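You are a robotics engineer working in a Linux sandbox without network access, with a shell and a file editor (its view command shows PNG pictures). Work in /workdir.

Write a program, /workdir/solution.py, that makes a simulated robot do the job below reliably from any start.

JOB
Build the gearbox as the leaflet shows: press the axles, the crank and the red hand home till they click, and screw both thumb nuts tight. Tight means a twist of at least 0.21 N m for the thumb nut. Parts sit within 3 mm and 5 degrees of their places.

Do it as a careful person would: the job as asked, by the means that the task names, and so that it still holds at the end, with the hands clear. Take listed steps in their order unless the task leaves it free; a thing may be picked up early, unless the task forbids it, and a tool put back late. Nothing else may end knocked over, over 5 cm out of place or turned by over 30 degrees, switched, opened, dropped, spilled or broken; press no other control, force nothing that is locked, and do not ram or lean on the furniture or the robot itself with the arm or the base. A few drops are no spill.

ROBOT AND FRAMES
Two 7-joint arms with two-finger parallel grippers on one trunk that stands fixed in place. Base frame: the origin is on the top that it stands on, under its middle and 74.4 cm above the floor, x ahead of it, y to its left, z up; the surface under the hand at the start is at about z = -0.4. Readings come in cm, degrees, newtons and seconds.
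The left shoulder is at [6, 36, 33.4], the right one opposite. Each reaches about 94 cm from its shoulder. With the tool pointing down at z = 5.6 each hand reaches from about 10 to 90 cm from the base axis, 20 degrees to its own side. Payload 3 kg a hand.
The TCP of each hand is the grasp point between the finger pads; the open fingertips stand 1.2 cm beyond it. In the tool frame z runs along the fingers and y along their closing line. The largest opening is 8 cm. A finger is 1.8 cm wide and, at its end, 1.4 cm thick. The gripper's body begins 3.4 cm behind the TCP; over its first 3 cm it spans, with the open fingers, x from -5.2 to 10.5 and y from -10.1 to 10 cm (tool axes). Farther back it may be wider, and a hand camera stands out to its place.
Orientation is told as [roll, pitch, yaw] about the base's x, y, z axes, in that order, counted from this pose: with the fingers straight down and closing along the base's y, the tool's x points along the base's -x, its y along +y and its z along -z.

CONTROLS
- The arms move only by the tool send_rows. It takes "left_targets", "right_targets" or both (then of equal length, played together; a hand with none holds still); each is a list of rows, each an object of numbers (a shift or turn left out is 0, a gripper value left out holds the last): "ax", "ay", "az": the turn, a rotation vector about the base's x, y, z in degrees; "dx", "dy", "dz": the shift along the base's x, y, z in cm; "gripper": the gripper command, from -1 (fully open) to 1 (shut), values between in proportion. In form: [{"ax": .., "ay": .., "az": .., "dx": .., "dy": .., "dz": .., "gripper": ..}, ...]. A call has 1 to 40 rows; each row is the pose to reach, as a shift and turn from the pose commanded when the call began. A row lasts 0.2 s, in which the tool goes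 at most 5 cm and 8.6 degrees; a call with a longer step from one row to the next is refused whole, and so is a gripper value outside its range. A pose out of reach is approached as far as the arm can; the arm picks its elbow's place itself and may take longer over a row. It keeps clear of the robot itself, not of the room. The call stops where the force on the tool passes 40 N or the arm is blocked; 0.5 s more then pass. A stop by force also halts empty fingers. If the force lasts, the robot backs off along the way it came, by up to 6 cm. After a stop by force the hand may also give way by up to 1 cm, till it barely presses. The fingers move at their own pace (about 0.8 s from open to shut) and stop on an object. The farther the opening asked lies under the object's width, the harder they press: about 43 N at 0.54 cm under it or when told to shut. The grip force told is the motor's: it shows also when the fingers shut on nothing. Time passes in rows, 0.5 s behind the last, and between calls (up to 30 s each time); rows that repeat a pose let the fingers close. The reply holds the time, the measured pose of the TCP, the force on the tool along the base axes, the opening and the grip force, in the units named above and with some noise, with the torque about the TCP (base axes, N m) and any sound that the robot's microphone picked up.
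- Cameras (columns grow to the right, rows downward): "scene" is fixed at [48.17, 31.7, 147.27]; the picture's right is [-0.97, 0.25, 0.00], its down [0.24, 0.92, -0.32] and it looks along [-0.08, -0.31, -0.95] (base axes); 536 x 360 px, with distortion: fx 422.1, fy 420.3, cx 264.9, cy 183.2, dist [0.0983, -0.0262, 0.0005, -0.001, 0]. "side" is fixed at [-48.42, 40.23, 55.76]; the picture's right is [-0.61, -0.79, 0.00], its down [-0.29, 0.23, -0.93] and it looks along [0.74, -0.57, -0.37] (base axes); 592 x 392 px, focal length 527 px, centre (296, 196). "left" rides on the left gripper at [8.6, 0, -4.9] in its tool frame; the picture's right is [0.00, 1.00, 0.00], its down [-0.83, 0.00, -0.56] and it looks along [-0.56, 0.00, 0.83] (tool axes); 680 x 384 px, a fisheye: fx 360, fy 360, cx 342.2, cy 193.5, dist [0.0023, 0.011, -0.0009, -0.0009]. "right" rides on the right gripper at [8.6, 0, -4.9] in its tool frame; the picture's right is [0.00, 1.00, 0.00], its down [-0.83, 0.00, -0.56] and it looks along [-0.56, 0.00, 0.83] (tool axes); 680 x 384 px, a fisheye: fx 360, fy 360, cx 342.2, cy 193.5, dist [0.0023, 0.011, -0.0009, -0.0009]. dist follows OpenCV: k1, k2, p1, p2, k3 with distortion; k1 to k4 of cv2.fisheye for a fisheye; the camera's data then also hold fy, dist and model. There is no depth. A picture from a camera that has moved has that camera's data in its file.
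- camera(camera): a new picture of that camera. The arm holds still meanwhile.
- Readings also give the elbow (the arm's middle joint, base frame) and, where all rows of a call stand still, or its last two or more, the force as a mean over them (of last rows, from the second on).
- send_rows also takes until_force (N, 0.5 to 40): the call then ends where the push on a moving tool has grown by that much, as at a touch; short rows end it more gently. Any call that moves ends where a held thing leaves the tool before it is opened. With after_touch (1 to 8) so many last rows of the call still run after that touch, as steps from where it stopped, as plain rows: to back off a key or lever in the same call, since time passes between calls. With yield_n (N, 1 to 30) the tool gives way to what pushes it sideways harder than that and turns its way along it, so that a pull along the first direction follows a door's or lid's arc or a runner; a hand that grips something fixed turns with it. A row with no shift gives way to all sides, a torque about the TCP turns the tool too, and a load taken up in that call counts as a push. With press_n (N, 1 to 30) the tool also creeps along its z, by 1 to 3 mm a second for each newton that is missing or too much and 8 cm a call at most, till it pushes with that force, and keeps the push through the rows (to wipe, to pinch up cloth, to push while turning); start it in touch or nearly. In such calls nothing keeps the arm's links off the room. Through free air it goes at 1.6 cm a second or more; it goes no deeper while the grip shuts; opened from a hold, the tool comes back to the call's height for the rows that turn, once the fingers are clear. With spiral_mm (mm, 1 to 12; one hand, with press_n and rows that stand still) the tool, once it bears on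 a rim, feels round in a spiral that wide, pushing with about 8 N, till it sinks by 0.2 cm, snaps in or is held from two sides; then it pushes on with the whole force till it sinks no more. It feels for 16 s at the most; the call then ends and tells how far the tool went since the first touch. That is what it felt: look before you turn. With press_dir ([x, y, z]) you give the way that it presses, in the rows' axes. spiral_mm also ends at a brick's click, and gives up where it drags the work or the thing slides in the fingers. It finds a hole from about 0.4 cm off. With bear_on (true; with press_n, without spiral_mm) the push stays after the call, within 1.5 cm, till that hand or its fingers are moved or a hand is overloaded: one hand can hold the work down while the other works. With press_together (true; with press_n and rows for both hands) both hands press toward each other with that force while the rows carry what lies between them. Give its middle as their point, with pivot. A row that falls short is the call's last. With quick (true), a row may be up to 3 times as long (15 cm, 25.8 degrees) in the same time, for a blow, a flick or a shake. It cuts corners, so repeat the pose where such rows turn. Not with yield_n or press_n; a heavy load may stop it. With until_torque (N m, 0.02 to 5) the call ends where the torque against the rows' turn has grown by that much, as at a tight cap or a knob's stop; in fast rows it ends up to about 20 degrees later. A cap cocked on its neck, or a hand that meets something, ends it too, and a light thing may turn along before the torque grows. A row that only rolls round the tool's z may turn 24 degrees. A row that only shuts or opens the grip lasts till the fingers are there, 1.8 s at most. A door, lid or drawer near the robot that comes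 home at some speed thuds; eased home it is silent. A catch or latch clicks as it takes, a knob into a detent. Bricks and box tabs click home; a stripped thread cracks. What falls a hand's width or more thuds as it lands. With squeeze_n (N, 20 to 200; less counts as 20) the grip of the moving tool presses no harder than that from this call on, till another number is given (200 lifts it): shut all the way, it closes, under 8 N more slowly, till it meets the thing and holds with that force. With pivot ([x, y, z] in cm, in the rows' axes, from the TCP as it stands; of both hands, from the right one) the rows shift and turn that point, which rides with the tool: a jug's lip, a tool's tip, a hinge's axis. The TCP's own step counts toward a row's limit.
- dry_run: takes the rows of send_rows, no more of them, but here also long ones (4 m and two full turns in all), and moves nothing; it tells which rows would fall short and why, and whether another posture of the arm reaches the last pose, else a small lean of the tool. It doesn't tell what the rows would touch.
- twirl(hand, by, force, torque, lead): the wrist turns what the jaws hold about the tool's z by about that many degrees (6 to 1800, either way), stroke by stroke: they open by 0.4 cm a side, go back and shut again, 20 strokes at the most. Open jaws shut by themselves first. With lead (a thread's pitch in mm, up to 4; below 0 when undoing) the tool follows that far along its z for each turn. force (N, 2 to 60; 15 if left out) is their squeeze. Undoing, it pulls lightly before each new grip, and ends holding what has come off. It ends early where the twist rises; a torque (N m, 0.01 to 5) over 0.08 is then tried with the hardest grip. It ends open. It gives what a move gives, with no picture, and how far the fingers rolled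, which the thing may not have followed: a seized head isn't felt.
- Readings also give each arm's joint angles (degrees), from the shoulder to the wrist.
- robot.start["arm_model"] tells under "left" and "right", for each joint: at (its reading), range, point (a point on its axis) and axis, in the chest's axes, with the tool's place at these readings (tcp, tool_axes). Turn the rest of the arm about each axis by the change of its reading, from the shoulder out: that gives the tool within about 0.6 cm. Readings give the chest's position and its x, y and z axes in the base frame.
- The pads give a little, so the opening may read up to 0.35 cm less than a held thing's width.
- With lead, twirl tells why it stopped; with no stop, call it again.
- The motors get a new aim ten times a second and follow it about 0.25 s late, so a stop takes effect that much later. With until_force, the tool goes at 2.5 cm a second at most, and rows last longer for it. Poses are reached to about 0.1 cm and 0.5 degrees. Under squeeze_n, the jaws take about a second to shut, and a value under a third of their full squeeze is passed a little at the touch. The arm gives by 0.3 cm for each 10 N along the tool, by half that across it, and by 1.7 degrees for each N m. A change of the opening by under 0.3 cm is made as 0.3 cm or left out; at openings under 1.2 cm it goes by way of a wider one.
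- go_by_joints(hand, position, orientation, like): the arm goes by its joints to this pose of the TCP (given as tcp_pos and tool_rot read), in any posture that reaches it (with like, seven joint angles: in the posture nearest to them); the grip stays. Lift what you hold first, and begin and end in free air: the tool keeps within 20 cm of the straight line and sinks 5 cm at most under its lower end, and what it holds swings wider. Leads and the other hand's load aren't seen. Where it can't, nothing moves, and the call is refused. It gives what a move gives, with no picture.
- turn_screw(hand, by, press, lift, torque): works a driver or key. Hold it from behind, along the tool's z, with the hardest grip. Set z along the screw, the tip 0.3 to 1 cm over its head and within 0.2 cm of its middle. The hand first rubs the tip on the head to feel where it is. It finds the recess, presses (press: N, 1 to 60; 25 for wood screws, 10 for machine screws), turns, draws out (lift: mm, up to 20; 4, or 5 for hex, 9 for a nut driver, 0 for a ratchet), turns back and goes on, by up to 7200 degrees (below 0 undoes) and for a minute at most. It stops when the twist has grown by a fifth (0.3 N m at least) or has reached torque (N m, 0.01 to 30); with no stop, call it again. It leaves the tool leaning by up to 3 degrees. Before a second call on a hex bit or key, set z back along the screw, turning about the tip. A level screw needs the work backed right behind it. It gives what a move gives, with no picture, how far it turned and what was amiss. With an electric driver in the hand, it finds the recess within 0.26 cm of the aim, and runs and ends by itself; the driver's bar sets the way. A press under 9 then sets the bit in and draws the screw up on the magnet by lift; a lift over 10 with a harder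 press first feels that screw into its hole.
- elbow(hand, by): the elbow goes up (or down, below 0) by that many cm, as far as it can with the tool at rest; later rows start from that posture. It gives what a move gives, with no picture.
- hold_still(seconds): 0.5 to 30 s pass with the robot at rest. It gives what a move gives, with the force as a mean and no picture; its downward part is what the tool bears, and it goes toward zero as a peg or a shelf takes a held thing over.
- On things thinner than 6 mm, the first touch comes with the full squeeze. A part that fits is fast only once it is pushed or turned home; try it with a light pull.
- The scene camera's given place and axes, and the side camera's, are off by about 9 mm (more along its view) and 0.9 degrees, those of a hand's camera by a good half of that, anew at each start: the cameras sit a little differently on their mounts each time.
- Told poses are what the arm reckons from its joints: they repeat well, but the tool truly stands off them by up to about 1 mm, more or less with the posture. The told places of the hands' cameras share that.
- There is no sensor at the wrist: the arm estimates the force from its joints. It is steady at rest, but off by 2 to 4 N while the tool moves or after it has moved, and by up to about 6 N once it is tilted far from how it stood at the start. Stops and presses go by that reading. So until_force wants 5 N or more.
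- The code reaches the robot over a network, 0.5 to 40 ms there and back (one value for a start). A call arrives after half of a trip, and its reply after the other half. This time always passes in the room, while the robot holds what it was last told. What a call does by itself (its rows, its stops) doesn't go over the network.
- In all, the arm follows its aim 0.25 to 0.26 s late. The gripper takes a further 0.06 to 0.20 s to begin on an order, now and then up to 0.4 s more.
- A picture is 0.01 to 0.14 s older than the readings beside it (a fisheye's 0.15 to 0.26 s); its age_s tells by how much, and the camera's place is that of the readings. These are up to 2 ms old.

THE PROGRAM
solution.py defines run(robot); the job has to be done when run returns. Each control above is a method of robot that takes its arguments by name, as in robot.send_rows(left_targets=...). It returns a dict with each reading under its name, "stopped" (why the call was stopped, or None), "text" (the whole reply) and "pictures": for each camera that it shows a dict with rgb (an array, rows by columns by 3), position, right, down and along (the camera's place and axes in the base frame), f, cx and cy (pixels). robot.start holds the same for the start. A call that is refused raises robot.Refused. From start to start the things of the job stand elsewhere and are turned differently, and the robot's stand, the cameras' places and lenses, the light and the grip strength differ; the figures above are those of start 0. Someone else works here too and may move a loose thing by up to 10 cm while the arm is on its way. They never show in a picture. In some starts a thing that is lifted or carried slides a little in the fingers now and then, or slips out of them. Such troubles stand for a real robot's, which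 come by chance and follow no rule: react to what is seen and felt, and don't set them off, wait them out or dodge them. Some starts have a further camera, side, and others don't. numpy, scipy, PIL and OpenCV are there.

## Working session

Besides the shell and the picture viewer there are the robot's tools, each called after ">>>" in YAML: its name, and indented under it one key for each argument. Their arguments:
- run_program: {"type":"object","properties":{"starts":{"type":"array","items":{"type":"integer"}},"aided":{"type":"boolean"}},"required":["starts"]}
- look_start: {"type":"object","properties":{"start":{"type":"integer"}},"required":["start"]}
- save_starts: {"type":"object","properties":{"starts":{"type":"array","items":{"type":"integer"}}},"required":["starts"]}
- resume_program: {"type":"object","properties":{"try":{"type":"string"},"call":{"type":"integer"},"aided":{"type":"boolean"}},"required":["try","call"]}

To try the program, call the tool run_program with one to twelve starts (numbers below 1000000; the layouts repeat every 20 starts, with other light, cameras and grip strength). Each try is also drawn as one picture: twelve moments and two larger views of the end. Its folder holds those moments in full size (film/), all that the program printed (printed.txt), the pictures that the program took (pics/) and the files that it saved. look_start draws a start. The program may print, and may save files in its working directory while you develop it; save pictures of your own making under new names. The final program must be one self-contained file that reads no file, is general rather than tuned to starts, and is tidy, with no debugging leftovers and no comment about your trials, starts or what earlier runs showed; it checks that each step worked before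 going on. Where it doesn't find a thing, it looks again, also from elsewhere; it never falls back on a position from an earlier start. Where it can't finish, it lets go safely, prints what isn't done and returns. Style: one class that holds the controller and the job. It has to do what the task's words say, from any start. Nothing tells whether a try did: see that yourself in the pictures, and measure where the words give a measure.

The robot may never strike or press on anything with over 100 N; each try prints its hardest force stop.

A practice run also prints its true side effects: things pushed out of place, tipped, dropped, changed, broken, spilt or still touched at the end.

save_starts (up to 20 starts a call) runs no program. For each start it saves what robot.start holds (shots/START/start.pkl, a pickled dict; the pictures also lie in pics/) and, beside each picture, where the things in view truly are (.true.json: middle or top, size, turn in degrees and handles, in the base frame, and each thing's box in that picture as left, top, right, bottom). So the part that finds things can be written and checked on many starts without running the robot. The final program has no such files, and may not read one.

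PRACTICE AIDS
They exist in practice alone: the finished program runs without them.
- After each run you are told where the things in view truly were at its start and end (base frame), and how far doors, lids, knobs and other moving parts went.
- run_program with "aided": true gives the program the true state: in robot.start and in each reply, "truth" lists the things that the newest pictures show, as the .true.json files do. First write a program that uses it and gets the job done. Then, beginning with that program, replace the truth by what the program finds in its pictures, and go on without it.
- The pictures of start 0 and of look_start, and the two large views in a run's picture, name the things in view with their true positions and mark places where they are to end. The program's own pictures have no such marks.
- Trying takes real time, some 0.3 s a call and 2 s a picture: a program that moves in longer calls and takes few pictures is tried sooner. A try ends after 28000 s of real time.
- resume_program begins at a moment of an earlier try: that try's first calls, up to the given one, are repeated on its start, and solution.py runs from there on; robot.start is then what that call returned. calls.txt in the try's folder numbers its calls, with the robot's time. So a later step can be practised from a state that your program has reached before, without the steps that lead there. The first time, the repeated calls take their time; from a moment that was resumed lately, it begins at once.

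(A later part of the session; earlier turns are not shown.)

>>> run_program:
  starts: [20,21,22,23,24,25,26,27,28,30,31,32]
  aided: true

```text
start 20: the program ran to its end; ended at 185 s after 143 calls; force stops 0; side effects: none; picture: runs/027_start20/film.png
truly, at the start (base frame, cm): gearbox base middle [25.8, -18.6, 4.7], turned -89.0 degrees; short brass collar middle [8.0, -50.9, -0.2], turned 122.0 degrees; short brass collar middle [24.2, -38.6, -0.2], turned -50.0 degrees; medium brass collar middle [46.3, -52.8, 0.4], turned 154.0 degrees; tall brass collar middle [22.3, -49.0, 0.9], turned 32.0 degrees; input pinion middle [13.9, -24.0, 2.8], turned -5.0 degrees; double gear middle [38.4, -61.4, 1.5], turned -18.0 degrees; double gear middle [52.9, 24.9, 0.9], turned -179.0 degrees; output gear middle [14.6, -65.0, 2.0], turned 40.0 degrees; pillar sleeve middle [42.7, 25.3, 2.0], turned -112.0 degrees; pillar sleeve middle [34.8, -16.2, 2.0], turned 81.0 degrees; wooden bridge middle [42.3, -17.0, -0.2], turned -85.0 degrees; scale ring middle [59.6, -46.7, -0.2], turned -3.0 degrees; steel axle middle [29.8, 15.4, 3.7], turned -147.0 degrees; steel axle middle [32.0, 12.1, 3.7], turned -147.0 degrees; steel axle middle [34.2, 8.7, 3.7], turned -147.0 degrees
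truly, at the end (base frame, cm): gearbox base middle [25.8, -18.6, 4.7], turned -89.0 degrees; short brass collar middle [8.0, -50.9, -0.2], turned 122.0 degrees; short brass collar middle [24.2, -38.6, -0.2], turned -50.0 degrees; medium brass collar middle [46.3, -52.8, 0.4], turned 154.0 degrees; tall brass collar middle [22.3, -49.0, 0.9], turned 32.0 degrees; input pinion middle [13.9, -24.0, 2.8], turned -5.0 degrees; double gear middle [38.4, -61.4, 1.5], turned -18.0 degrees; double gear middle [52.9, 24.9, 0.9], turned -179.0 degrees; output gear middle [14.6, -65.0, 2.0], turned 40.0 degrees; pillar sleeve middle [42.7, 25.3, 2.0], turned -112.0 degrees; pillar sleeve middle [34.8, -16.2, 2.0], turned 81.0 degrees; wooden bridge middle [42.3, -17.0, -0.2], turned -85.0 degrees; scale ring middle [59.6, -46.7, -0.2], turned -3.0 degrees; steel axle middle [29.8, 15.4, 3.7], turned -147.0 degrees; steel axle middle [32.0, 12.1, 3.7], turned -147.0 degrees; steel axle middle [34.2, 8.7, 3.7], turned -147.0 degrees

start 21: the program ran to its end; ended at 208 s after 144 calls; force stops 0; side effects: none; picture: runs/027_start21/film.png
truly, at the start (base frame, cm): gearbox base middle [28.7, 2.8, 4.6], turned -94.0 degrees; short brass collar middle [19.1, -37.2, -0.3], turned 37.0 degrees; short brass collar middle [43.3, -41.7, -0.3], turned 104.0 degrees; medium brass collar middle [34.7, -24.3, 0.2], turned 151.0 degrees; tall brass collar middle [16.5, -26.2, 0.8], turned -176.0 degrees; input pinion middle [35.0, 28.5, 2.6], turned 165.0 degrees; double gear middle [12.8, -6.9, 1.3], turned 70.0 degrees; double gear middle [36.4, 47.5, 0.8], turned 23.0 degrees; output gear middle [42.9, -25.6, 1.8], turned -87.0 degrees; pillar sleeve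 middle [47.4, 5.0, 1.9], turned 85.0 degrees; pillar sleeve middle [10.8, -15.6, 1.9], turned 174.0 degrees; wooden bridge middle [40.5, -3.5, -0.3], turned -93.0 degrees; scale ring middle [29.0, -37.5, -0.4], turned 2.0 degrees; steel axle middle [24.6, 37.6, 3.5], turned -167.0 degrees; steel axle middle [25.5, 33.7, 3.5], turned -167.0 degrees; steel axle middle [26.4, 29.8, 3.5], turned -167.0 degrees
truly, at the end (base frame, cm): gearbox base middle [28.7, 2.8, 4.6], turned -94.0 degrees; short brass collar middle [19.1, -37.2, -0.3], turned 37.0 degrees; short brass collar middle [43.3, -41.7, -0.3], turned 104.0 degrees; medium brass collar middle [34.7, -24.3, 0.2], turned 151.0 degrees; tall brass collar middle [16.5, -26.2, 0.8], turned -176.0 degrees; input pinion middle [35.0, 28.5, 2.6], turned 165.0 degrees; double gear middle [12.8, -6.9, 1.3], turned 70.0 degrees; double gear middle [36.4, 47.5, 0.8], turned 23.0 degrees; output gear middle [42.9, -25.6, 1.8], turned -87.0 degrees; pillar sleeve middle [47.4, 5.0, 1.9], turned 85.0 degrees; pillar sleeve middle [10.8, -15.6, 1.9], turned 174.0 degrees; wooden bridge middle [40.5, -3.5, -0.3], turned -93.0 degrees; scale ring middle [29.0, -37.5, -0.4], turned 2.0 degrees; steel axle middle [24.6, 37.6, 3.5], turned -167.0 degrees; steel axle middle [25.5, 33.7, 3.5], turned -167.0 degrees; steel axle middle [26.4, 29.8, 3.5], turned -167.0 degrees

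start 22: the program ran to its end; ended at 180 s after 143 calls; force stops 0; side effects: none; picture: runs/027_start22/film.png
truly, at the start (base frame, cm): gearbox base middle [25.9, -21.2, 4.8], turned -109.0 degrees; short brass collar middle [43.5, -35.8, -0.1], turned 85.0 degrees; short brass collar middle [58.2, -42.9, -0.1], turned 158.0 degrees; medium brass collar middle [44.3, -31.5, 0.4], turned 14.0 degrees; tall brass collar middle [32.0, -52.7, 1.0], turned -60.0 degrees; input pinion middle [26.1, 9.2, 2.8], turned 46.0 degrees; double gear middle [18.0, -53.2, 1.5], turned 48.0 degrees; double gear middle [46.6, 15.2, 1.0], turned 88.0 degrees; output gear middle [37.8, -66.9, 2.0], turned -134.0 degrees; pillar sleeve middle [51.9, -24.0, 2.0], turned -114.0 degrees; pillar sleeve middle [45.9, -46.4, 2.0], turned 135.0 degrees; wooden bridge middle [42.0, -11.9, -0.1], turned -91.0 degrees; scale ring middle [34.1, -44.0, -0.2], turned 145.0 degrees; steel axle middle [16.7, 11.5, 3.7], turned -176.0 degrees; steel axle middle [17.0, 7.5, 3.7], turned -176.0 degrees; steel axle middle [17.2, 3.5, 3.7], turned -176.0 degrees
truly, at the end (base frame, cm): gearbox base middle [25.9, -21.2, 4.8], turned -109.0 degrees; short brass collar middle [43.5, -35.8, -0.1], turned 85.0 degrees; short brass collar middle [58.2, -42.9, -0.1], turned 158.0 degrees; medium brass collar middle [44.3, -31.5, 0.4], turned 14.0 degrees; tall brass collar middle [32.0, -52.7, 1.0], turned -60.0 degrees; input pinion middle [26.1, 9.2, 2.8], turned 46.0 degrees; double gear middle [18.0, -53.2, 1.5], turned 48.0 degrees; double gear middle [46.6, 15.2, 1.0], turned 88.0 degrees; output gear middle [37.8, -66.9, 2.0], turned -134.0 degrees; pillar sleeve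 middle [51.9, -24.0, 2.0], turned -114.0 degrees; pillar sleeve middle [45.9, -46.4, 2.0], turned 135.0 degrees; wooden bridge middle [42.0, -11.9, -0.1], turned -91.0 degrees; scale ring middle [34.1, -44.0, -0.2], turned 145.0 degrees; steel axle middle [16.7, 11.5, 3.7], turned -176.0 degrees; steel axle middle [17.0, 7.5, 3.7], turned -176.0 degrees; steel axle middle [17.2, 3.5, 3.7], turned -176.0 degrees

start 23: the program ran to its end; ended at 193 s after 142 calls; force stops 0; side effects: none; picture: runs/027_start23/film.png
truly, at the start (base frame, cm): gearbox base middle [30.6, 15.5, 5.2], turned -90.0 degrees; short brass collar middle [27.1, -5.3, 0.3], turned 91.0 degrees; short brass collar middle [31.8, -12.1, 0.3], turned -19.0 degrees; medium brass collar middle [15.0, 15.3, 0.8], turned 174.0 degrees; tall brass collar middle [35.9, -34.9, 1.4], turned -66.0 degrees; input pinion middle [52.6, 29.9, 3.2], turned -142.0 degrees; double gear middle [40.0, -13.2, 1.9], turned 19.0 degrees; double gear middle [7.1, 52.0, 1.4], turned -153.0 degrees; output gear middle [46.1, -24.4, 2.4], turned 13.0 degrees; pillar sleeve middle [48.9, 46.9, 2.5], turned 0.0 degrees; pillar sleeve middle [38.9, 13.7, 2.5], turned -69.0 degrees; wooden bridge middle [43.9, 19.5, 0.3], turned -91.0 degrees; scale ring middle [54.8, -12.8, 0.2], turned 128.0 degrees; steel axle middle [27.1, 50.5, 4.1], turned -177.0 degrees; steel axle middle [27.2, 46.5, 4.1], turned -177.0 degrees; steel axle middle [27.4, 42.5, 4.1], turned -177.0 degrees
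truly, at the end (base frame, cm): gearbox base middle [30.6, 15.5, 5.2], turned -90.0 degrees; short brass collar middle [27.1, -5.3, 0.3], turned 91.0 degrees; short brass collar middle [31.8, -12.1, 0.3], turned -19.0 degrees; medium brass collar middle [15.0, 15.3, 0.8], turned 174.0 degrees; tall brass collar middle [35.9, -34.9, 1.4], turned -66.0 degrees; input pinion middle [52.6, 29.9, 3.2], turned -142.0 degrees; double gear middle [40.0, -13.2, 1.9], turned 19.0 degrees; double gear middle [7.1, 52.0, 1.4], turned -153.0 degrees; output gear middle [46.1, -24.4, 2.4], turned 13.0 degrees; pillar sleeve middle [48.9, 46.9, 2.5], turned 0.0 degrees; pillar sleeve middle [38.9, 13.7, 2.5], turned -69.0 degrees; wooden bridge middle [43.9, 19.5, 0.3], turned -91.0 degrees; scale ring middle [54.8, -12.8, 0.2], turned 128.0 degrees; steel axle middle [27.1, 50.5, 4.1], turned -177.0 degrees; steel axle middle [27.2, 46.5, 4.1], turned -177.0 degrees; steel axle middle [27.4, 42.5, 4.1], turned -177.0 degrees

start 24: the program ran to its end; ended at 180 s after 137 calls; force stops 0; side effects: none; picture: runs/027_start24/film.png
truly, at the start (base frame, cm): gearbox base middle [29.8, 17.0, 4.7], turned 77.0 degrees; short brass collar middle [20.5, -31.4, -0.2], turned -161.0 degrees; short brass collar middle [48.2, -7.8, -0.2], turned -118.0 degrees; medium brass collar middle [33.2, -29.4, 0.3], turned 142.0 degrees; tall brass collar middle [32.5, -7.6, 0.9], turned -2.0 degrees; input pinion middle [50.5, 16.6, 2.7], turned 115.0 degrees; double gear middle [22.4, -8.2, 1.4], turned 47.0 degrees; double gear middle [28.0, 48.8, 0.9], turned 65.0 degrees; output gear middle [11.7, -23.5, 1.9], turned -120.0 degrees; pillar sleeve middle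 [54.3, 55.3, 1.9], turned -96.0 degrees; pillar sleeve middle [36.9, -16.3, 1.9], turned -117.0 degrees; wooden bridge middle [42.1, 13.3, -0.2], turned -96.0 degrees; scale ring middle [44.7, -22.2, -0.3], turned -10.0 degrees; steel axle middle [40.1, 49.7, 3.6], turned 168.0 degrees; steel axle middle [39.3, 45.8, 3.6], turned 168.0 degrees; steel axle middle [38.5, 41.8, 3.6], turned 168.0 degrees
truly, at the end (base frame, cm): gearbox base middle [29.8, 17.0, 4.7], turned 77.0 degrees; short brass collar middle [20.5, -31.4, -0.2], turned -161.0 degrees; short brass collar middle [48.2, -7.8, -0.2], turned -118.0 degrees; medium brass collar middle [33.2, -29.4, 0.3], turned 142.0 degrees; tall brass collar middle [32.5, -7.6, 0.9], turned -2.0 degrees; input pinion middle [50.5, 16.6, 2.7], turned 115.0 degrees; double gear middle [22.4, -8.2, 1.4], turned 47.0 degrees; double gear middle [28.0, 48.8, 0.9], turned 65.0 degrees; output gear middle [11.7, -23.5, 1.9], turned -120.0 degrees; pillar sleeve middle [54.3, 55.3, 1.9], turned -96.0 degrees; pillar sleeve middle [36.9, -16.3, 1.9], turned -117.0 degrees; wooden bridge middle [42.1, 13.3, -0.2], turned -96.0 degrees; scale ring middle [44.7, -22.2, -0.3], turned -10.0 degrees; steel axle middle [40.1, 49.7, 3.6], turned 168.0 degrees; steel axle middle [39.3, 45.8, 3.6], turned 168.0 degrees; steel axle middle [38.5, 41.8, 3.6], turned 168.0 degrees

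start 25: the program ran to its end; ended at 198 s after 140 calls; force stops 0; side effects: none; picture: runs/027_start25/film.png
truly, at the start (base frame, cm): gearbox base middle [32.2, 21.3, 4.7], turned -97.0 degrees; short brass collar middle [33.5, -16.3, -0.2], turned 73.0 degrees; short brass collar middle [20.8, 26.0, -0.2], turned 25.0 degrees; medium brass collar middle [59.3, 7.0, 0.4], turned -9.0 degrees; tall brass collar middle [9.4, 20.1, 0.9], turned -91.0 degrees; input pinion middle [30.8, 70.8, 2.8], turned -78.0 degrees; double gear middle [29.7, -2.3, 1.5], turned -81.0 degrees; double gear middle [38.7, 60.5, 0.9], turned -52.0 degrees; output gear middle [10.4, -10.5, 2.0], turned -178.0 degrees; pillar sleeve middle [51.1, 57.9, 2.0], turned -26.0 degrees; pillar sleeve middle [21.5, -15.4, 2.0], turned -165.0 degrees; wooden bridge middle [45.5, 23.5, -0.2], turned -94.0 degrees; scale ring middle [47.0, -11.0, -0.2], turned 14.0 degrees; steel axle middle [14.2, 64.5, 3.7], turned -146.0 degrees; steel axle middle [16.4, 61.2, 3.7], turned -146.0 degrees; steel axle middle [18.6, 57.9, 3.7], turned -146.0 degrees
truly, at the end (base frame, cm): gearbox base middle [32.2, 21.3, 4.7], turned -97.0 degrees; short brass collar middle [33.5, -16.3, -0.2], turned 73.0 degrees; short brass collar middle [20.8, 26.0, -0.2], turned 25.0 degrees; medium brass collar middle [59.3, 7.0, 0.4], turned -9.0 degrees; tall brass collar middle [9.4, 20.1, 0.9], turned -91.0 degrees; input pinion middle [30.8, 70.8, 2.8], turned -78.0 degrees; double gear middle [29.7, -2.3, 1.5], turned -81.0 degrees; double gear middle [38.7, 60.5, 0.9], turned -52.0 degrees; output gear middle [10.4, -10.5, 2.0], turned -178.0 degrees; pillar sleeve middle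 [51.1, 57.9, 2.0], turned -26.0 degrees; pillar sleeve middle [21.5, -15.4, 2.0], turned -165.0 degrees; wooden bridge middle [45.5, 23.5, -0.2], turned -94.0 degrees; scale ring middle [47.0, -11.0, -0.2], turned 14.0 degrees; steel axle middle [14.2, 64.5, 3.7], turned -146.0 degrees; steel axle middle [16.4, 61.2, 3.7], turned -146.0 degrees; steel axle middle [18.6, 57.9, 3.7], turned -146.0 degrees

start 26: the program ran to its end; ended at 183 s after 137 calls; force stops 0; side effects: none; picture: runs/027_start26/film.png
truly, at the start (base frame, cm): gearbox base middle [19.6, 12.1, 5.1], turned -118.0 degrees; short brass collar middle [38.1, -25.6, 0.2], turned -90.0 degrees; short brass collar middle [42.9, -19.9, 0.2], turned 76.0 degrees; medium brass collar middle [38.0, 10.9, 0.8], turned 25.0 degrees; tall brass collar middle [49.2, -30.2, 1.3], turned 88.0 degrees; input pinion middle [55.2, 49.9, 3.2], turned 165.0 degrees; double gear middle [8.1, -19.8, 1.9], turned 163.0 degrees; double gear middle [33.9, 65.1, 1.3], turned -68.0 degrees; output gear middle [41.5, -12.9, 2.4], turned -102.0 degrees; pillar sleeve middle [56.2, 59.1, 2.4], turned -168.0 degrees; pillar sleeve middle [36.7, -3.7, 2.4], turned 35.0 degrees; wooden bridge middle [44.8, 20.8, 0.2], turned -93.0 degrees; scale ring middle [53.1, -14.5, 0.2], turned 15.0 degrees; steel axle middle [30.1, 48.1, 4.1], turned 160.0 degrees; steel axle middle [28.8, 44.4, 4.1], turned 160.0 degrees; steel axle middle [27.4, 40.6, 4.1], turned 160.0 degrees
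truly, at the end (base frame, cm): gearbox base middle [19.6, 12.1, 5.1], turned -118.0 degrees; short brass collar middle [38.1, -25.6, 0.2], turned -90.0 degrees; short brass collar middle [42.9, -19.9, 0.2], turned 76.0 degrees; medium brass collar middle [38.0, 10.9, 0.8], turned 25.0 degrees; tall brass collar middle [49.2, -30.2, 1.3], turned 88.0 degrees; input pinion middle [55.2, 49.9, 3.2], turned 165.0 degrees; double gear middle [8.1, -19.8, 1.9], turned 163.0 degrees; double gear middle [33.9, 65.1, 1.3], turned -68.0 degrees; output gear middle [41.5, -12.9, 2.4], turned -102.0 degrees; pillar sleeve middle [56.2, 59.1, 2.4], turned -168.0 degrees; pillar sleeve middle [36.7, -3.7, 2.4], turned 35.0 degrees; wooden bridge middle [44.8, 20.8, 0.2], turned -93.0 degrees; scale ring middle [53.1, -14.5, 0.2], turned 15.0 degrees; steel axle middle [30.1, 48.1, 4.1], turned 160.0 degrees; steel axle middle [28.8, 44.4, 4.1], turned 160.0 degrees; steel axle middle [27.4, 40.6, 4.1], turned 160.0 degrees

start 27: the program ran to its end; ended at 192 s after 141 calls; force stops 0; side effects: none; picture: runs/027_start27/film.png
truly, at the start (base frame, cm): gearbox base middle [29.2, 21.3, 5.0], turned -81.0 degrees; short brass collar middle [13.4, -21.5, 0.1], turned 66.0 degrees; short brass collar middle [17.5, -11.2, 0.1], turned 35.0 degrees; medium brass collar middle [47.9, -9.4, 0.7], turned 106.0 degrees; tall brass collar middle [29.9, -17.3, 1.2], turned 20.0 degrees; input pinion middle [25.1, 62.2, 3.1], turned 40.0 degrees; double gear middle [12.5, 13.3, 1.8], turned 141.0 degrees; double gear middle [12.1, 47.3, 1.2], turned -78.0 degrees; output gear middle [31.4, -5.2, 2.3], turned 25.0 degrees; pillar sleeve middle [46.3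, 22.6, 2.3], turned -2.0 degrees; pillar sleeve middle [50.3, 7.8, 2.3], turned -138.0 degrees; wooden bridge middle [39.2, 21.4, 0.1], turned -88.0 degrees; scale ring middle [41.5, -3.3, 0.1], turned 41.0 degrees; steel axle middle [25.6, 54.4, 4.0], turned -170.0 degrees; steel axle middle [26.3, 50.5, 4.0], turned -170.0 degrees; steel axle middle [27.0, 46.5, 4.0], turned -170.0 degrees
truly, at the end (base frame, cm): gearbox base middle [29.2, 21.3, 5.0], turned -81.0 degrees; short brass collar middle [13.4, -21.5, 0.1], turned 66.0 degrees; short brass collar middle [17.5, -11.2, 0.1], turned 35.0 degrees; medium brass collar middle [47.9, -9.4, 0.7], turned 106.0 degrees; tall brass collar middle [29.9, -17.3, 1.2], turned 20.0 degrees; input pinion middle [25.1, 62.2, 3.1], turned 40.0 degrees; double gear middle [12.5, 13.3, 1.8], turned 141.0 degrees; double gear middle [12.1, 47.3, 1.2], turned -78.0 degrees; output gear middle [31.4, -5.2, 2.3], turned 25.0 degrees; pillar sleeve middle [46.3, 22.6, 2.3], turned -2.0 degrees; pillar sleeve middle [50.3, 7.8, 2.3], turned -138.0 degrees; wooden bridge middle [39.2, 21.4, 0.1], turned -88.0 degrees; scale ring middle [41.5, -3.3, 0.1], turned 41.0 degrees; steel axle middle [25.6, 54.4, 4.0], turned -170.0 degrees; steel axle middle [26.3, 50.5, 4.0], turned -170.0 degrees; steel axle middle [27.0, 46.5, 4.0], turned -170.0 degrees

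start 28: the program ran to its end; ended at 189 s after 139 calls; force stops 0; side effects: none; picture: runs/027_start28/film.png
truly, at the start (base frame, cm): gearbox base middle [30.5, 22.8, 5.0], turned -86.0 degrees; short brass collar middle [46.5, 22.4, 0.1], turned 160.0 degrees; short brass collar middle [39.2, -6.3, 0.1], turned 17.0 degrees; medium brass collar middle [27.2, -30.8, 0.6], turned -151.0 degrees; tall brass collar middle [21.5, 11.6, 1.2], turned 9.0 degrees; input pinion middle [5.2, 55.0, 3.0], turned -116.0 degrees; double gear middle [37.5, -15.9, 1.7], turned -140.0 degrees; double gear middle [42.8, 53.8, 1.2], turned -94.0 degrees; output gear middle [16.4, -12.8, 2.2], turned 85.0 degrees; pillar sleeve middle [50.4, 37.1, 2.3], turned 77.0 degrees; pillar sleeve middle [24.3, -13.3, 2.3], turned -163.0 degrees; wooden bridge middle [41.5, 21.5, 0.1], turned -87.0 degrees; scale ring middle [52.1, -7.4, 0.0], turned 164.0 degrees; steel axle middle [28.0, 55.6, 3.9], turned -167.0 degrees; steel axle middle [28.9, 51.7, 3.9], turned -167.0 degrees; steel axle middle [29.8, 47.8, 3.9], turned -167.0 degrees
truly, at the end (base frame, cm): gearbox base middle [30.5, 22.8, 5.0], turned -86.0 degrees; short brass collar middle [46.5, 22.4, 0.1], turned 160.0 degrees; short brass collar middle [39.2, -6.3, 0.1], turned 17.0 degrees; medium brass collar middle [27.2, -30.8, 0.6], turned -151.0 degrees; tall brass collar middle [21.5, 11.6, 1.2], turned 9.0 degrees; input pinion middle [5.2, 55.0, 3.0], turned -116.0 degrees; double gear middle [37.5, -15.9, 1.7], turned -140.0 degrees; double gear middle [42.8, 53.8, 1.2], turned -94.0 degrees; output gear middle [16.4, -12.8, 2.2], turned 85.0 degrees; pillar sleeve middle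 [50.4, 37.1, 2.3], turned 77.0 degrees; pillar sleeve middle [24.3, -13.3, 2.3], turned -163.0 degrees; wooden bridge middle [41.5, 21.5, 0.1], turned -87.0 degrees; scale ring middle [52.1, -7.4, 0.0], turned 164.0 degrees; steel axle middle [28.0, 55.6, 3.9], turned -167.0 degrees; steel axle middle [28.9, 51.7, 3.9], turned -167.0 degrees; steel axle middle [29.8, 47.8, 3.9], turned -167.0 degrees

start 30: the program ran to its end; ended at 194 s after 141 calls; force stops 0; side effects: none; picture: runs/027_start30/film.png
truly, at the start (base frame, cm): gearbox base middle [31.2, 8.6, 4.5], turned -80.0 degrees; short brass collar middle [32.6, -13.4, -0.4], turned -131.0 degrees; short brass collar middle [17.5, 20.5, -0.4], turned 146.0 degrees; medium brass collar middle [58.5, -25.0, 0.2], turned 107.0 degrees; tall brass collar middle [20.3, 2.8, 0.7], turned 133.0 degrees; input pinion middle [45.9, 26.5, 2.6], turned -102.0 degrees; double gear middle [9.4, 8.7, 1.3], turned -10.0 degrees; double gear middle [42.6, 39.4, 0.7], turned -84.0 degrees; output gear middle [40.4, -36.9, 1.8], turned -12.0 degrees; pillar sleeve middle [53.1, 19.2, 1.8], turned -18.0 degrees; pillar sleeve middle [48.3, -6.8, 1.8], turned 49.0 degrees; wooden bridge middle [41.5, 9.7, -0.4], turned -85.0 degrees; scale ring middle [47.4, -15.6, -0.4], turned -177.0 degrees; steel axle middle [26.3, 47.2, 3.5], turned -161.0 degrees; steel axle middle [27.6, 43.4, 3.5], turned -161.0 degrees; steel axle middle [29.0, 39.7, 3.5], turned -161.0 degrees
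truly, at the end (base frame, cm): gearbox base middle [31.2, 8.6, 4.5], turned -80.0 degrees; short brass collar middle [32.6, -13.4, -0.4], turned -131.0 degrees; short brass collar middle [17.5, 20.5, -0.4], turned 146.0 degrees; medium brass collar middle [58.5, -25.0, 0.2], turned 107.0 degrees; tall brass collar middle [20.3, 2.8, 0.7], turned 133.0 degrees; input pinion middle [45.9, 26.5, 2.6], turned -102.0 degrees; double gear middle [9.4, 8.7, 1.3], turned -10.0 degrees; double gear middle [42.6, 39.4, 0.7], turned -84.0 degrees; output gear middle [40.4, -36.9, 1.8], turned -12.0 degrees; pillar sleeve middle [53.1, 19.2, 1.8], turned -18.0 degrees; pillar sleeve middle [48.3, -6.8, 1.8], turned 49.0 degrees; wooden bridge middle [41.5, 9.7, -0.4], turned -85.0 degrees; scale ring middle [47.4, -15.6, -0.4], turned -177.0 degrees; steel axle middle [26.3, 47.2, 3.5], turned -161.0 degrees; steel axle middle [27.6, 43.4, 3.5], turned -161.0 degrees; steel axle middle [29.0, 39.7, 3.5], turned -161.0 degrees

start 31: the program ran to its end; ended at 236 s after 141 calls; force stops 0; side effects: none; picture: runs/027_start31/film.png
truly, at the start (base frame, cm): gearbox base middle [25.1, 24.3, 5.1], turned -130.0 degrees; short brass collar middle [13.3, 28.0, 0.2], turned -107.0 degrees; short brass collar middle [8.2, 18.9, 0.2], turned -35.0 degrees; medium brass collar middle [-10.7, -11.3, 0.8], turned -155.0 degrees; tall brass collar middle [6.3, 14.0, 1.3], turned -20.0 degrees; input pinion middle [45.1, 62.5, 3.2], turned -134.0 degrees; double gear middle [11.8, 1.9, 1.9], turned -37.0 degrees; double gear middle [23.9, 47.8, 1.3], turned -88.0 degrees; output gear middle [9.5, -12.1, 2.4], turned 30.0 degrees; pillar sleeve middle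 [44.8, 52.6, 2.4], turned -64.0 degrees; pillar sleeve middle [-0.3, -14.6, 2.4], turned -143.0 degrees; wooden bridge middle [39.8, 15.0, 0.2], turned -116.0 degrees; scale ring middle [38.2, -15.3, 0.2], turned -145.0 degrees; steel axle middle [51.6, 45.9, 4.1], turned 127.0 degrees; steel axle middle [48.5, 43.5, 4.1], turned 127.0 degrees; steel axle middle [45.3, 41.1, 4.1], turned 127.0 degrees
truly, at the end (base frame, cm): gearbox base middle [25.1, 24.3, 5.1], turned -130.0 degrees; short brass collar middle [13.3, 28.0, 0.2], turned -107.0 degrees; short brass collar middle [8.2, 18.9, 0.2], turned -35.0 degrees; medium brass collar middle [-10.7, -11.3, 0.8], turned -155.0 degrees; tall brass collar middle [6.3, 14.0, 1.3], turned -20.0 degrees; input pinion middle [45.1, 62.5, 3.2], turned -134.0 degrees; double gear middle [11.8, 1.9, 1.9], turned -37.0 degrees; double gear middle [23.9, 47.8, 1.3], turned -88.0 degrees; output gear middle [9.5, -12.1, 2.4], turned 30.0 degrees; pillar sleeve middle [44.8, 52.6, 2.4], turned -64.0 degrees; pillar sleeve middle [-0.3, -14.6, 2.4], turned -143.0 degrees; wooden bridge middle [39.8, 15.0, 0.2], turned -116.0 degrees; scale ring middle [38.2, -15.3, 0.2], turned -145.0 degrees; steel axle middle [51.6, 45.9, 4.1], turned 127.0 degrees; steel axle middle [48.5, 43.5, 4.1], turned 127.0 degrees; steel axle middle [45.3, 41.1, 4.1], turned 127.0 degrees

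start 32: the program ran to its end; ended at 203 s after 141 calls; force stops 0; side effects: none; picture: runs/027_start32/film.png
truly, at the start (base frame, cm): gearbox base middle [31.9, 24.2, 5.0], turned -95.0 degrees; short brass collar middle [21.3, 24.3, 0.1], turned 175.0 degrees; short brass collar middle [39.7, 20.4, 0.1], turned -72.0 degrees; medium brass collar middle [20.2, 15.0, 0.6], turned 175.0 degrees; tall brass collar middle [60.0, -5.1, 1.2], turned 31.0 degrees; input pinion middle [7.2, 49.1, 3.0], turned 171.0 degrees; double gear middle [19.6, -14.5, 1.7], turned 69.0 degrees; double gear middle [47.9, 67.8, 1.2], turned -73.0 degrees; output gear middle [6.6, 11.5, 2.2], turned -86.0 degrees; pillar sleeve middle [33.2, 53.2, 2.3], turned 60.0 degrees; pillar sleeve middle [16.7, 27.3, 2.3], turned 103.0 degrees; wooden bridge middle [46.5, 15.3, 0.1], turned 76.0 degrees; scale ring middle [46.1, -11.8, 0.0], turned 14.0 degrees; steel axle middle [28.0, 61.2, 3.9], turned 177.0 degrees; steel axle middle [27.7, 57.2, 3.9], turned 177.0 degrees; steel axle middle [27.5, 53.2, 3.9], turned 177.0 degrees
truly, at the end (base frame, cm): gearbox base middle [31.9, 24.2, 5.0], turned -95.0 degrees; short brass collar middle [21.3, 24.3, 0.1], turned 175.0 degrees; short brass collar middle [39.7, 20.4, 0.1], turned -72.0 degrees; medium brass collar middle [20.2, 15.0, 0.6], turned 175.0 degrees; tall brass collar middle [60.0, -5.1, 1.2], turned 31.0 degrees; input pinion middle [7.2, 49.1, 3.0], turned 171.0 degrees; double gear middle [19.6, -14.5, 1.7], turned 69.0 degrees; double gear middle [47.9, 67.8, 1.2], turned -73.0 degrees; output gear middle [6.6, 11.5, 2.2], turned -86.0 degrees; pillar sleeve middle [33.2, 53.2,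 2.3], turned 60.0 degrees; pillar sleeve middle [16.7, 27.3, 2.3], turned 103.0 degrees; wooden bridge middle [46.5, 15.3, 0.1], turned 76.0 degrees; scale ring middle [46.1, -11.8, 0.0], turned 14.0 degrees; steel axle middle [28.0, 61.2, 3.9], turned 177.0 degrees; steel axle middle [27.7, 57.2, 3.9], turned 177.0 degrees; steel axle middle [27.5, 53.2, 3.9], turned 177.0 degrees
```

>>> run_program:
  starts: [33,34,35,36,37,38,39]
  aided: true

```text
start 33: the program ran to its end; ended at 185 s after 139 calls; force stops 0; side effects: none; picture: runs/028_start33/film.png
truly, at the start (base frame, cm): gearbox base middle [19.3, 5.7, 4.9], turned 97.0 degrees; short brass collar middle [42.8, -21.9, 0.0], turned -38.0 degrees; short brass collar middle [48.4, -6.3, 0.0], turned -172.0 degrees; medium brass collar middle [15.6, -26.5, 0.5], turned -122.0 degrees; tall brass collar middle [27.0, -15.3, 1.1], turned -112.0 degrees; input pinion middle [36.5, 40.4, 2.9], turned 78.0 degrees; double gear middle [55.1, -30.5, 1.6], turned 124.0 degrees; double gear middle [57.6, 53.5, 1.1], turned 1.0 degrees; output gear middle [35.0, -18.3, 2.1], turned 7.0 degrees; pillar sleeve middle [23.2, 28.4, 2.2], turned 61.0 degrees; pillar sleeve middle [26.2, -26.0, 2.2], turned 173.0 degrees; wooden bridge middle [41.3, 10.3, 0.0], turned -88.0 degrees; scale ring middle [32.2, 11.7, -0.1], turned -52.0 degrees; steel axle middle [26.3, 49.9, 3.8], turned -173.0 degrees; steel axle middle [26.8, 45.9, 3.8], turned -173.0 degrees; steel axle middle [27.3, 41.9, 3.8], turned -173.0 degrees
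truly, at the end (base frame, cm): gearbox base middle [19.3, 5.7, 4.9], turned 97.0 degrees; short brass collar middle [42.8, -21.9, 0.0], turned -38.0 degrees; short brass collar middle [48.4, -6.3, 0.0], turned -172.0 degrees; medium brass collar middle [15.6, -26.5, 0.5], turned -122.0 degrees; tall brass collar middle [27.0, -15.3, 1.1], turned -112.0 degrees; input pinion middle [36.5, 40.4, 2.9], turned 78.0 degrees; double gear middle [55.1, -30.5, 1.6], turned 124.0 degrees; double gear middle [57.6, 53.5, 1.1], turned 1.0 degrees; output gear middle [35.0, -18.3, 2.1], turned 7.0 degrees; pillar sleeve middle [23.2, 28.4, 2.2], turned 61.0 degrees; pillar sleeve middle [26.2, -26.0, 2.2], turned 173.0 degrees; wooden bridge middle [41.3, 10.3, 0.0], turned -88.0 degrees; scale ring middle [32.2, 11.7, -0.1], turned -52.0 degrees; steel axle middle [26.3, 49.9, 3.8], turned -173.0 degrees; steel axle middle [26.8, 45.9, 3.8], turned -173.0 degrees; steel axle middle [27.3, 41.9, 3.8], turned -173.0 degrees

start 34: the program ran to its end; ended at 218 s after 154 calls; force stops 0; side effects: none; picture: runs/028_start34/film.png
truly, at the start (base frame, cm): gearbox base middle [15.9, 2.1, 5.4], turned -99.0 degrees; short brass collar middle [25.1, -6.1, 0.5], turned -21.0 degrees; short brass collar middle [30.2, -25.7, 0.5], turned 59.0 degrees; medium brass collar middle [47.1, -28.6, 1.0], turned -82.0 degrees; tall brass collar middle [41.0, -33.4, 1.6], turned -15.0 degrees; input pinion middle [34.2, 39.6, 3.4], turned -106.0 degrees; double gear middle [30.1, -40.0, 2.1], turned -43.0 degrees; double gear middle [34.1, 21.4, 1.6], turned 36.0 degrees; output gear middle [1.0, -14.4, 2.6], turned 173.0 degrees; pillar sleeve middle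 [19.1, 46.1, 2.6], turned 9.0 degrees; pillar sleeve middle [37.6, 3.9, 2.6], turned -98.0 degrees; wooden bridge middle [56.5, -15.9, 0.5], turned -159.0 degrees; scale ring middle [20.4, -31.3, 0.4], turned 31.0 degrees; steel axle middle [18.7, 35.2, 4.3], turned 165.0 degrees; steel axle middle [17.7, 31.4, 4.3], turned 165.0 degrees; steel axle middle [16.7, 27.5, 4.3], turned 165.0 degrees
truly, at the end (base frame, cm): gearbox base middle [15.9, 2.1, 5.4], turned -99.0 degrees; short brass collar middle [25.1, -6.1, 0.5], turned -21.0 degrees; short brass collar middle [30.2, -25.7, 0.5], turned 59.0 degrees; medium brass collar middle [47.1, -28.6, 1.0], turned -82.0 degrees; tall brass collar middle [41.0, -33.4, 1.6], turned -15.0 degrees; input pinion middle [34.2, 39.6, 3.4], turned -106.0 degrees; double gear middle [30.1, -40.0, 2.1], turned -43.0 degrees; double gear middle [34.1, 21.4, 1.6], turned 36.0 degrees; output gear middle [1.0, -14.4, 2.6], turned 173.0 degrees; pillar sleeve middle [19.1, 46.1, 2.6], turned 9.0 degrees; pillar sleeve middle [37.6, 3.9, 2.6], turned -98.0 degrees; wooden bridge middle [56.5, -15.9, 0.5], turned -159.0 degrees; scale ring middle [20.4, -31.3, 0.4], turned 31.0 degrees; steel axle middle [18.7, 35.2, 4.3], turned 165.0 degrees; steel axle middle [17.7, 31.4, 4.3], turned 165.0 degrees; steel axle middle [16.7, 27.5, 4.3], turned 165.0 degrees

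start 35: the program ran to its end; ended at 212 s after 148 calls; force stops 0; side effects: none; picture: runs/028_start35/film.png
truly, at the start (base frame, cm): gearbox base middle [26.4, 3.6, 4.5], turned -88.0 degrees; short brass collar middle [1.5, -19.6, -0.4], turned 82.0 degrees; short brass collar middle [27.0, -16.4, -0.4], turned -142.0 degrees; medium brass collar middle [24.8, -41.0, 0.2], turned 84.0 degrees; tall brass collar middle [42.9, -32.6, 0.7], turned 115.0 degrees; input pinion middle [13.6, 11.0, 2.6], turned 158.0 degrees; double gear middle [52.7, -22.2, 1.3], turned 134.0 degrees; double gear middle [18.6, 48.6, 0.7], turned -102.0 degrees; output gear middle [11.3, -6.7, 1.8], turned 20.0 degrees; pillar sleeve middle [46.0, 0.1, 1.8], turned -12.0 degrees; pillar sleeve middle [20.9, -16.5, 1.8], turned -127.0 degrees; wooden bridge middle [40.1, 3.3, -0.4], turned -86.0 degrees; scale ring middle [27.9, -31.1, -0.4], turned -61.0 degrees; steel axle middle [23.0, 36.7, 3.5], turned -178.0 degrees; steel axle middle [23.2, 32.7, 3.5], turned -178.0 degrees; steel axle middle [23.3, 28.7, 3.5], turned -178.0 degrees
truly, at the end (base frame, cm): gearbox base middle [26.4, 3.6, 4.5], turned -88.0 degrees; short brass collar middle [1.5, -19.6, -0.4], turned 82.0 degrees; short brass collar middle [27.0, -16.4, -0.4], turned -142.0 degrees; medium brass collar middle [24.8, -41.0, 0.2], turned 84.0 degrees; tall brass collar middle [42.9, -32.6, 0.7], turned 115.0 degrees; input pinion middle [13.6, 11.0, 2.6], turned 158.0 degrees; double gear middle [52.7, -22.2, 1.3], turned 134.0 degrees; double gear middle [18.6, 48.6, 0.7], turned -102.0 degrees; output gear middle [11.3, -6.7, 1.8], turned 20.0 degrees; pillar sleeve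 middle [46.0, 0.1, 1.8], turned -12.0 degrees; pillar sleeve middle [20.9, -16.5, 1.8], turned -127.0 degrees; wooden bridge middle [40.1, 3.3, -0.4], turned -86.0 degrees; scale ring middle [27.9, -31.1, -0.4], turned -61.0 degrees; steel axle middle [23.0, 36.7, 3.5], turned -178.0 degrees; steel axle middle [23.2, 32.7, 3.5], turned -178.0 degrees; steel axle middle [23.3, 28.7, 3.5], turned -178.0 degrees

start 36: the program ran to its end; ended at 230 s after 156 calls; force stops 0; side effects: none; picture: runs/028_start36/film.png
truly, at the start (base frame, cm): gearbox base middle [29.3, 1.0, 4.8], turned -94.0 degrees; short brass collar middle [12.2, -18.6, -0.1], turned -27.0 degrees; short brass collar middle [15.9, -3.3, -0.1], turned -143.0 degrees; medium brass collar middle [14.4, -28.5, 0.5], turned -51.0 degrees; tall brass collar middle [21.2, -1.0, 1.0], turned -160.0 degrees; input pinion middle [45.7, -7.9, 2.9], turned 31.0 degrees; double gear middle [3.7, -20.4, 1.6], turned 85.0 degrees; double gear middle [53.9, 43.1, 1.0], turned 19.0 degrees; output gear middle [54.0, -21.9, 2.1], turned -151.0 degrees; pillar sleeve middle [52.2, 13.3, 2.1], turned 143.0 degrees; pillar sleeve middle [14.7, 5.3, 2.1], turned -95.0 degrees; wooden bridge middle [38.7, 3.5, -0.1], turned -93.0 degrees; scale ring middle [41.5, -25.0, -0.1], turned 72.0 degrees; steel axle middle [24.6, 38.2, 3.8], turned -171.0 degrees; steel axle middle [25.2, 34.2, 3.8], turned -171.0 degrees; steel axle middle [25.9, 30.3, 3.8], turned -171.0 degrees
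truly, at the end (base frame, cm): gearbox base middle [29.3, 1.0, 4.8], turned -94.0 degrees; short brass collar middle [12.2, -18.6, -0.1], turned -27.0 degrees; short brass collar middle [15.9, -3.3, -0.1], turned -143.0 degrees; medium brass collar middle [14.4, -28.5, 0.5], turned -51.0 degrees; tall brass collar middle [21.2, -1.0, 1.0], turned -160.0 degrees; input pinion middle [45.7, -7.9, 2.9], turned 31.0 degrees; double gear middle [3.7, -20.4, 1.6], turned 85.0 degrees; double gear middle [53.9, 43.1, 1.0], turned 19.0 degrees; output gear middle [54.0, -21.9, 2.1], turned -151.0 degrees; pillar sleeve middle [52.2, 13.3, 2.1], turned 143.0 degrees; pillar sleeve middle [14.7, 5.3, 2.1], turned -95.0 degrees; wooden bridge middle [38.7, 3.5, -0.1], turned -93.0 degrees; scale ring middle [41.5, -25.0, -0.1], turned 72.0 degrees; steel axle middle [24.6, 38.2, 3.8], turned -171.0 degrees; steel axle middle [25.2, 34.2, 3.8], turned -171.0 degrees; steel axle middle [25.9, 30.3, 3.8], turned -171.0 degrees

start 37: the program ran to its end; ended at 186 s after 138 calls; force stops 0; side effects: none; picture: runs/028_start37/film.png
truly, at the start (base frame, cm): gearbox base middle [29.6, 10.8, 4.5], turned -88.0 degrees; short brass collar middle [54.4, -18.8, -0.4], turned -12.0 degrees; short brass collar middle [44.0, -33.5, -0.4], turned 148.0 degrees; medium brass collar middle [17.2, -0.3, 0.2], turned 78.0 degrees; tall brass collar middle [58.3, -22.5, 0.7], turned -174.0 degrees; input pinion middle [18.0, 14.9, 2.6], turned -39.0 degrees; double gear middle [10.3, -10.7, 1.3], turned -156.0 degrees; double gear middle [34.5, 52.8, 0.7], turned -139.0 degrees; output gear middle [29.6, -15.6, 1.8], turned -74.0 degrees; pillar sleeve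 middle [17.4, 8.1, 1.8], turned 143.0 degrees; pillar sleeve middle [44.4, -21.5, 1.8], turned -110.0 degrees; wooden bridge middle [40.3, 11.6, -0.4], turned -89.0 degrees; scale ring middle [25.3, -36.0, -0.4], turned -145.0 degrees; steel axle middle [21.3, 46.8, 3.5], turned -170.0 degrees; steel axle middle [22.1, 42.9, 3.5], turned -170.0 degrees; steel axle middle [22.8, 39.0, 3.5], turned -170.0 degrees
truly, at the end (base frame, cm): gearbox base middle [29.6, 10.8, 4.5], turned -88.0 degrees; short brass collar middle [54.4, -18.8, -0.4], turned -12.0 degrees; short brass collar middle [44.0, -33.5, -0.4], turned 148.0 degrees; medium brass collar middle [17.2, -0.3, 0.2], turned 78.0 degrees; tall brass collar middle [58.3, -22.5, 0.7], turned -174.0 degrees; input pinion middle [18.0, 14.9, 2.6], turned -39.0 degrees; double gear middle [10.3, -10.7, 1.3], turned -156.0 degrees; double gear middle [34.5, 52.8, 0.7], turned -139.0 degrees; output gear middle [29.6, -15.6, 1.8], turned -74.0 degrees; pillar sleeve middle [17.4, 8.1, 1.8], turned 143.0 degrees; pillar sleeve middle [44.4, -21.5, 1.8], turned -110.0 degrees; wooden bridge middle [40.3, 11.6, -0.4], turned -89.0 degrees; scale ring middle [25.3, -36.0, -0.4], turned -145.0 degrees; steel axle middle [21.3, 46.8, 3.5], turned -170.0 degrees; steel axle middle [22.1, 42.9, 3.5], turned -170.0 degrees; steel axle middle [22.8, 39.0, 3.5], turned -170.0 degrees

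start 38: the program ran to its end; ended at 210 s after 149 calls; force stops 0; side effects: none; picture: runs/028_start38/film.png
truly, at the start (base frame, cm): gearbox base middle [28.2, -10.3, 4.7], turned -87.0 degrees; short brass collar middle [19.6, -26.9, -0.2], turned 50.0 degrees; short brass collar middle [39.5, -34.4, -0.2], turned -10.0 degrees; medium brass collar middle [19.1, -55.1, 0.3], turned 98.0 degrees; tall brass collar middle [28.6, -36.4, 0.9], turned 38.0 degrees; input pinion middle [46.6, 4.6, 2.7], turned 110.0 degrees; double gear middle [60.1, -26.7, 1.4], turned 35.0 degrees; double gear middle [11.4, 22.1, 0.9], turned 31.0 degrees; output gear middle [11.2, -15.5, 1.9], turned -5.0 degrees; pillar sleeve middle [16.7, 5.3, 1.9], turned -157.0 degrees; pillar sleeve middle [44.6, -10.6, 1.9], turned 45.0 degrees; wooden bridge middle [37.3, -5.7, -0.2], turned -88.0 degrees; scale ring middle [30.8, -50.4, -0.3], turned -69.0 degrees; steel axle middle [23.4, 25.1, 3.6], turned -177.0 degrees; steel axle middle [23.6, 21.1, 3.6], turned -177.0 degrees; steel axle middle [23.8, 17.1, 3.6], turned -177.0 degrees
truly, at the end (base frame, cm): gearbox base middle [28.2, -10.3, 4.7], turned -87.0 degrees; short brass collar middle [19.6, -26.9, -0.2], turned 50.0 degrees; short brass collar middle [39.5, -34.4, -0.2], turned -10.0 degrees; medium brass collar middle [19.1, -55.1, 0.3], turned 98.0 degrees; tall brass collar middle [28.6, -36.4, 0.9], turned 38.0 degrees; input pinion middle [46.6, 4.6, 2.7], turned 110.0 degrees; double gear middle [60.1, -26.7, 1.4], turned 35.0 degrees; double gear middle [11.4, 22.1, 0.9], turned 31.0 degrees; output gear middle [11.2, -15.5, 1.9], turned -5.0 degrees; pillar sleeve middle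 [16.7, 5.3, 1.9], turned -157.0 degrees; pillar sleeve middle [44.6, -10.6, 1.9], turned 45.0 degrees; wooden bridge middle [37.3, -5.7, -0.2], turned -88.0 degrees; scale ring middle [30.8, -50.4, -0.3], turned -69.0 degrees; steel axle middle [23.4, 25.1, 3.6], turned -177.0 degrees; steel axle middle [23.6, 21.1, 3.6], turned -177.0 degrees; steel axle middle [23.8, 17.1, 3.6], turned -177.0 degrees

start 39: the program ran to its end; ended at 204 s after 148 calls; force stops 0; side effects: none; picture: runs/028_start39/film.png
truly, at the start (base frame, cm): gearbox base middle [31.0, 3.9, 4.7], turned 81.0 degrees; short brass collar middle [26.4, -34.9, -0.2], turned -86.0 degrees; short brass collar middle [24.3, -44.3, -0.2], turned 76.0 degrees; medium brass collar middle [14.1, -16.8, 0.3], turned -108.0 degrees; tall brass collar middle [47.7, -31.0, 0.9], turned 85.0 degrees; input pinion middle [36.1, 53.9, 2.7], turned 95.0 degrees; double gear middle [23.0, -19.4, 1.4], turned 100.0 degrees; double gear middle [46.9, 32.6, 0.9], turned 77.0 degrees; output gear middle [58.0, -21.4, 1.9], turned 80.0 degrees; pillar sleeve middle [50.4, 47.1, 1.9], turned -96.0 degrees; pillar sleeve middle [18.4, -30.7, 1.9], turned 155.0 degrees; wooden bridge middle [13.4, 9.8, -0.2], turned 97.0 degrees; scale ring middle [37.0, -25.4, -0.3], turned -172.0 degrees; steel axle middle [28.2, 40.2, 3.6], turned -176.0 degrees; steel axle middle [28.5, 36.2, 3.6], turned -176.0 degrees; steel axle middle [28.8, 32.2, 3.6], turned -176.0 degrees
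truly, at the end (base frame, cm): gearbox base middle [31.0, 3.9, 4.7], turned 81.0 degrees; short brass collar middle [26.4, -34.9, -0.2], turned -86.0 degrees; short brass collar middle [24.3, -44.3, -0.2], turned 76.0 degrees; medium brass collar middle [14.1, -16.8, 0.3], turned -108.0 degrees; tall brass collar middle [47.7, -31.0, 0.9], turned 85.0 degrees; input pinion middle [36.1, 53.9, 2.7], turned 95.0 degrees; double gear middle [23.0, -19.4, 1.4], turned 100.0 degrees; double gear middle [46.9, 32.6, 0.9], turned 77.0 degrees; output gear middle [58.0, -21.4, 1.9], turned 80.0 degrees; pillar sleeve middle [50.4, 47.1, 1.9], turned -96.0 degrees; pillar sleeve middle [18.4, -30.7, 1.9], turned 155.0 degrees; wooden bridge middle [13.4, 9.8, -0.2], turned 97.0 degrees; scale ring middle [37.0, -25.4, -0.3], turned -172.0 degrees; steel axle middle [28.2, 40.2, 3.6], turned -176.0 degrees; steel axle middle [28.5, 36.2, 3.6], turned -176.0 degrees; steel axle middle [28.8, 32.2, 3.6], turned -176.0 degrees
```

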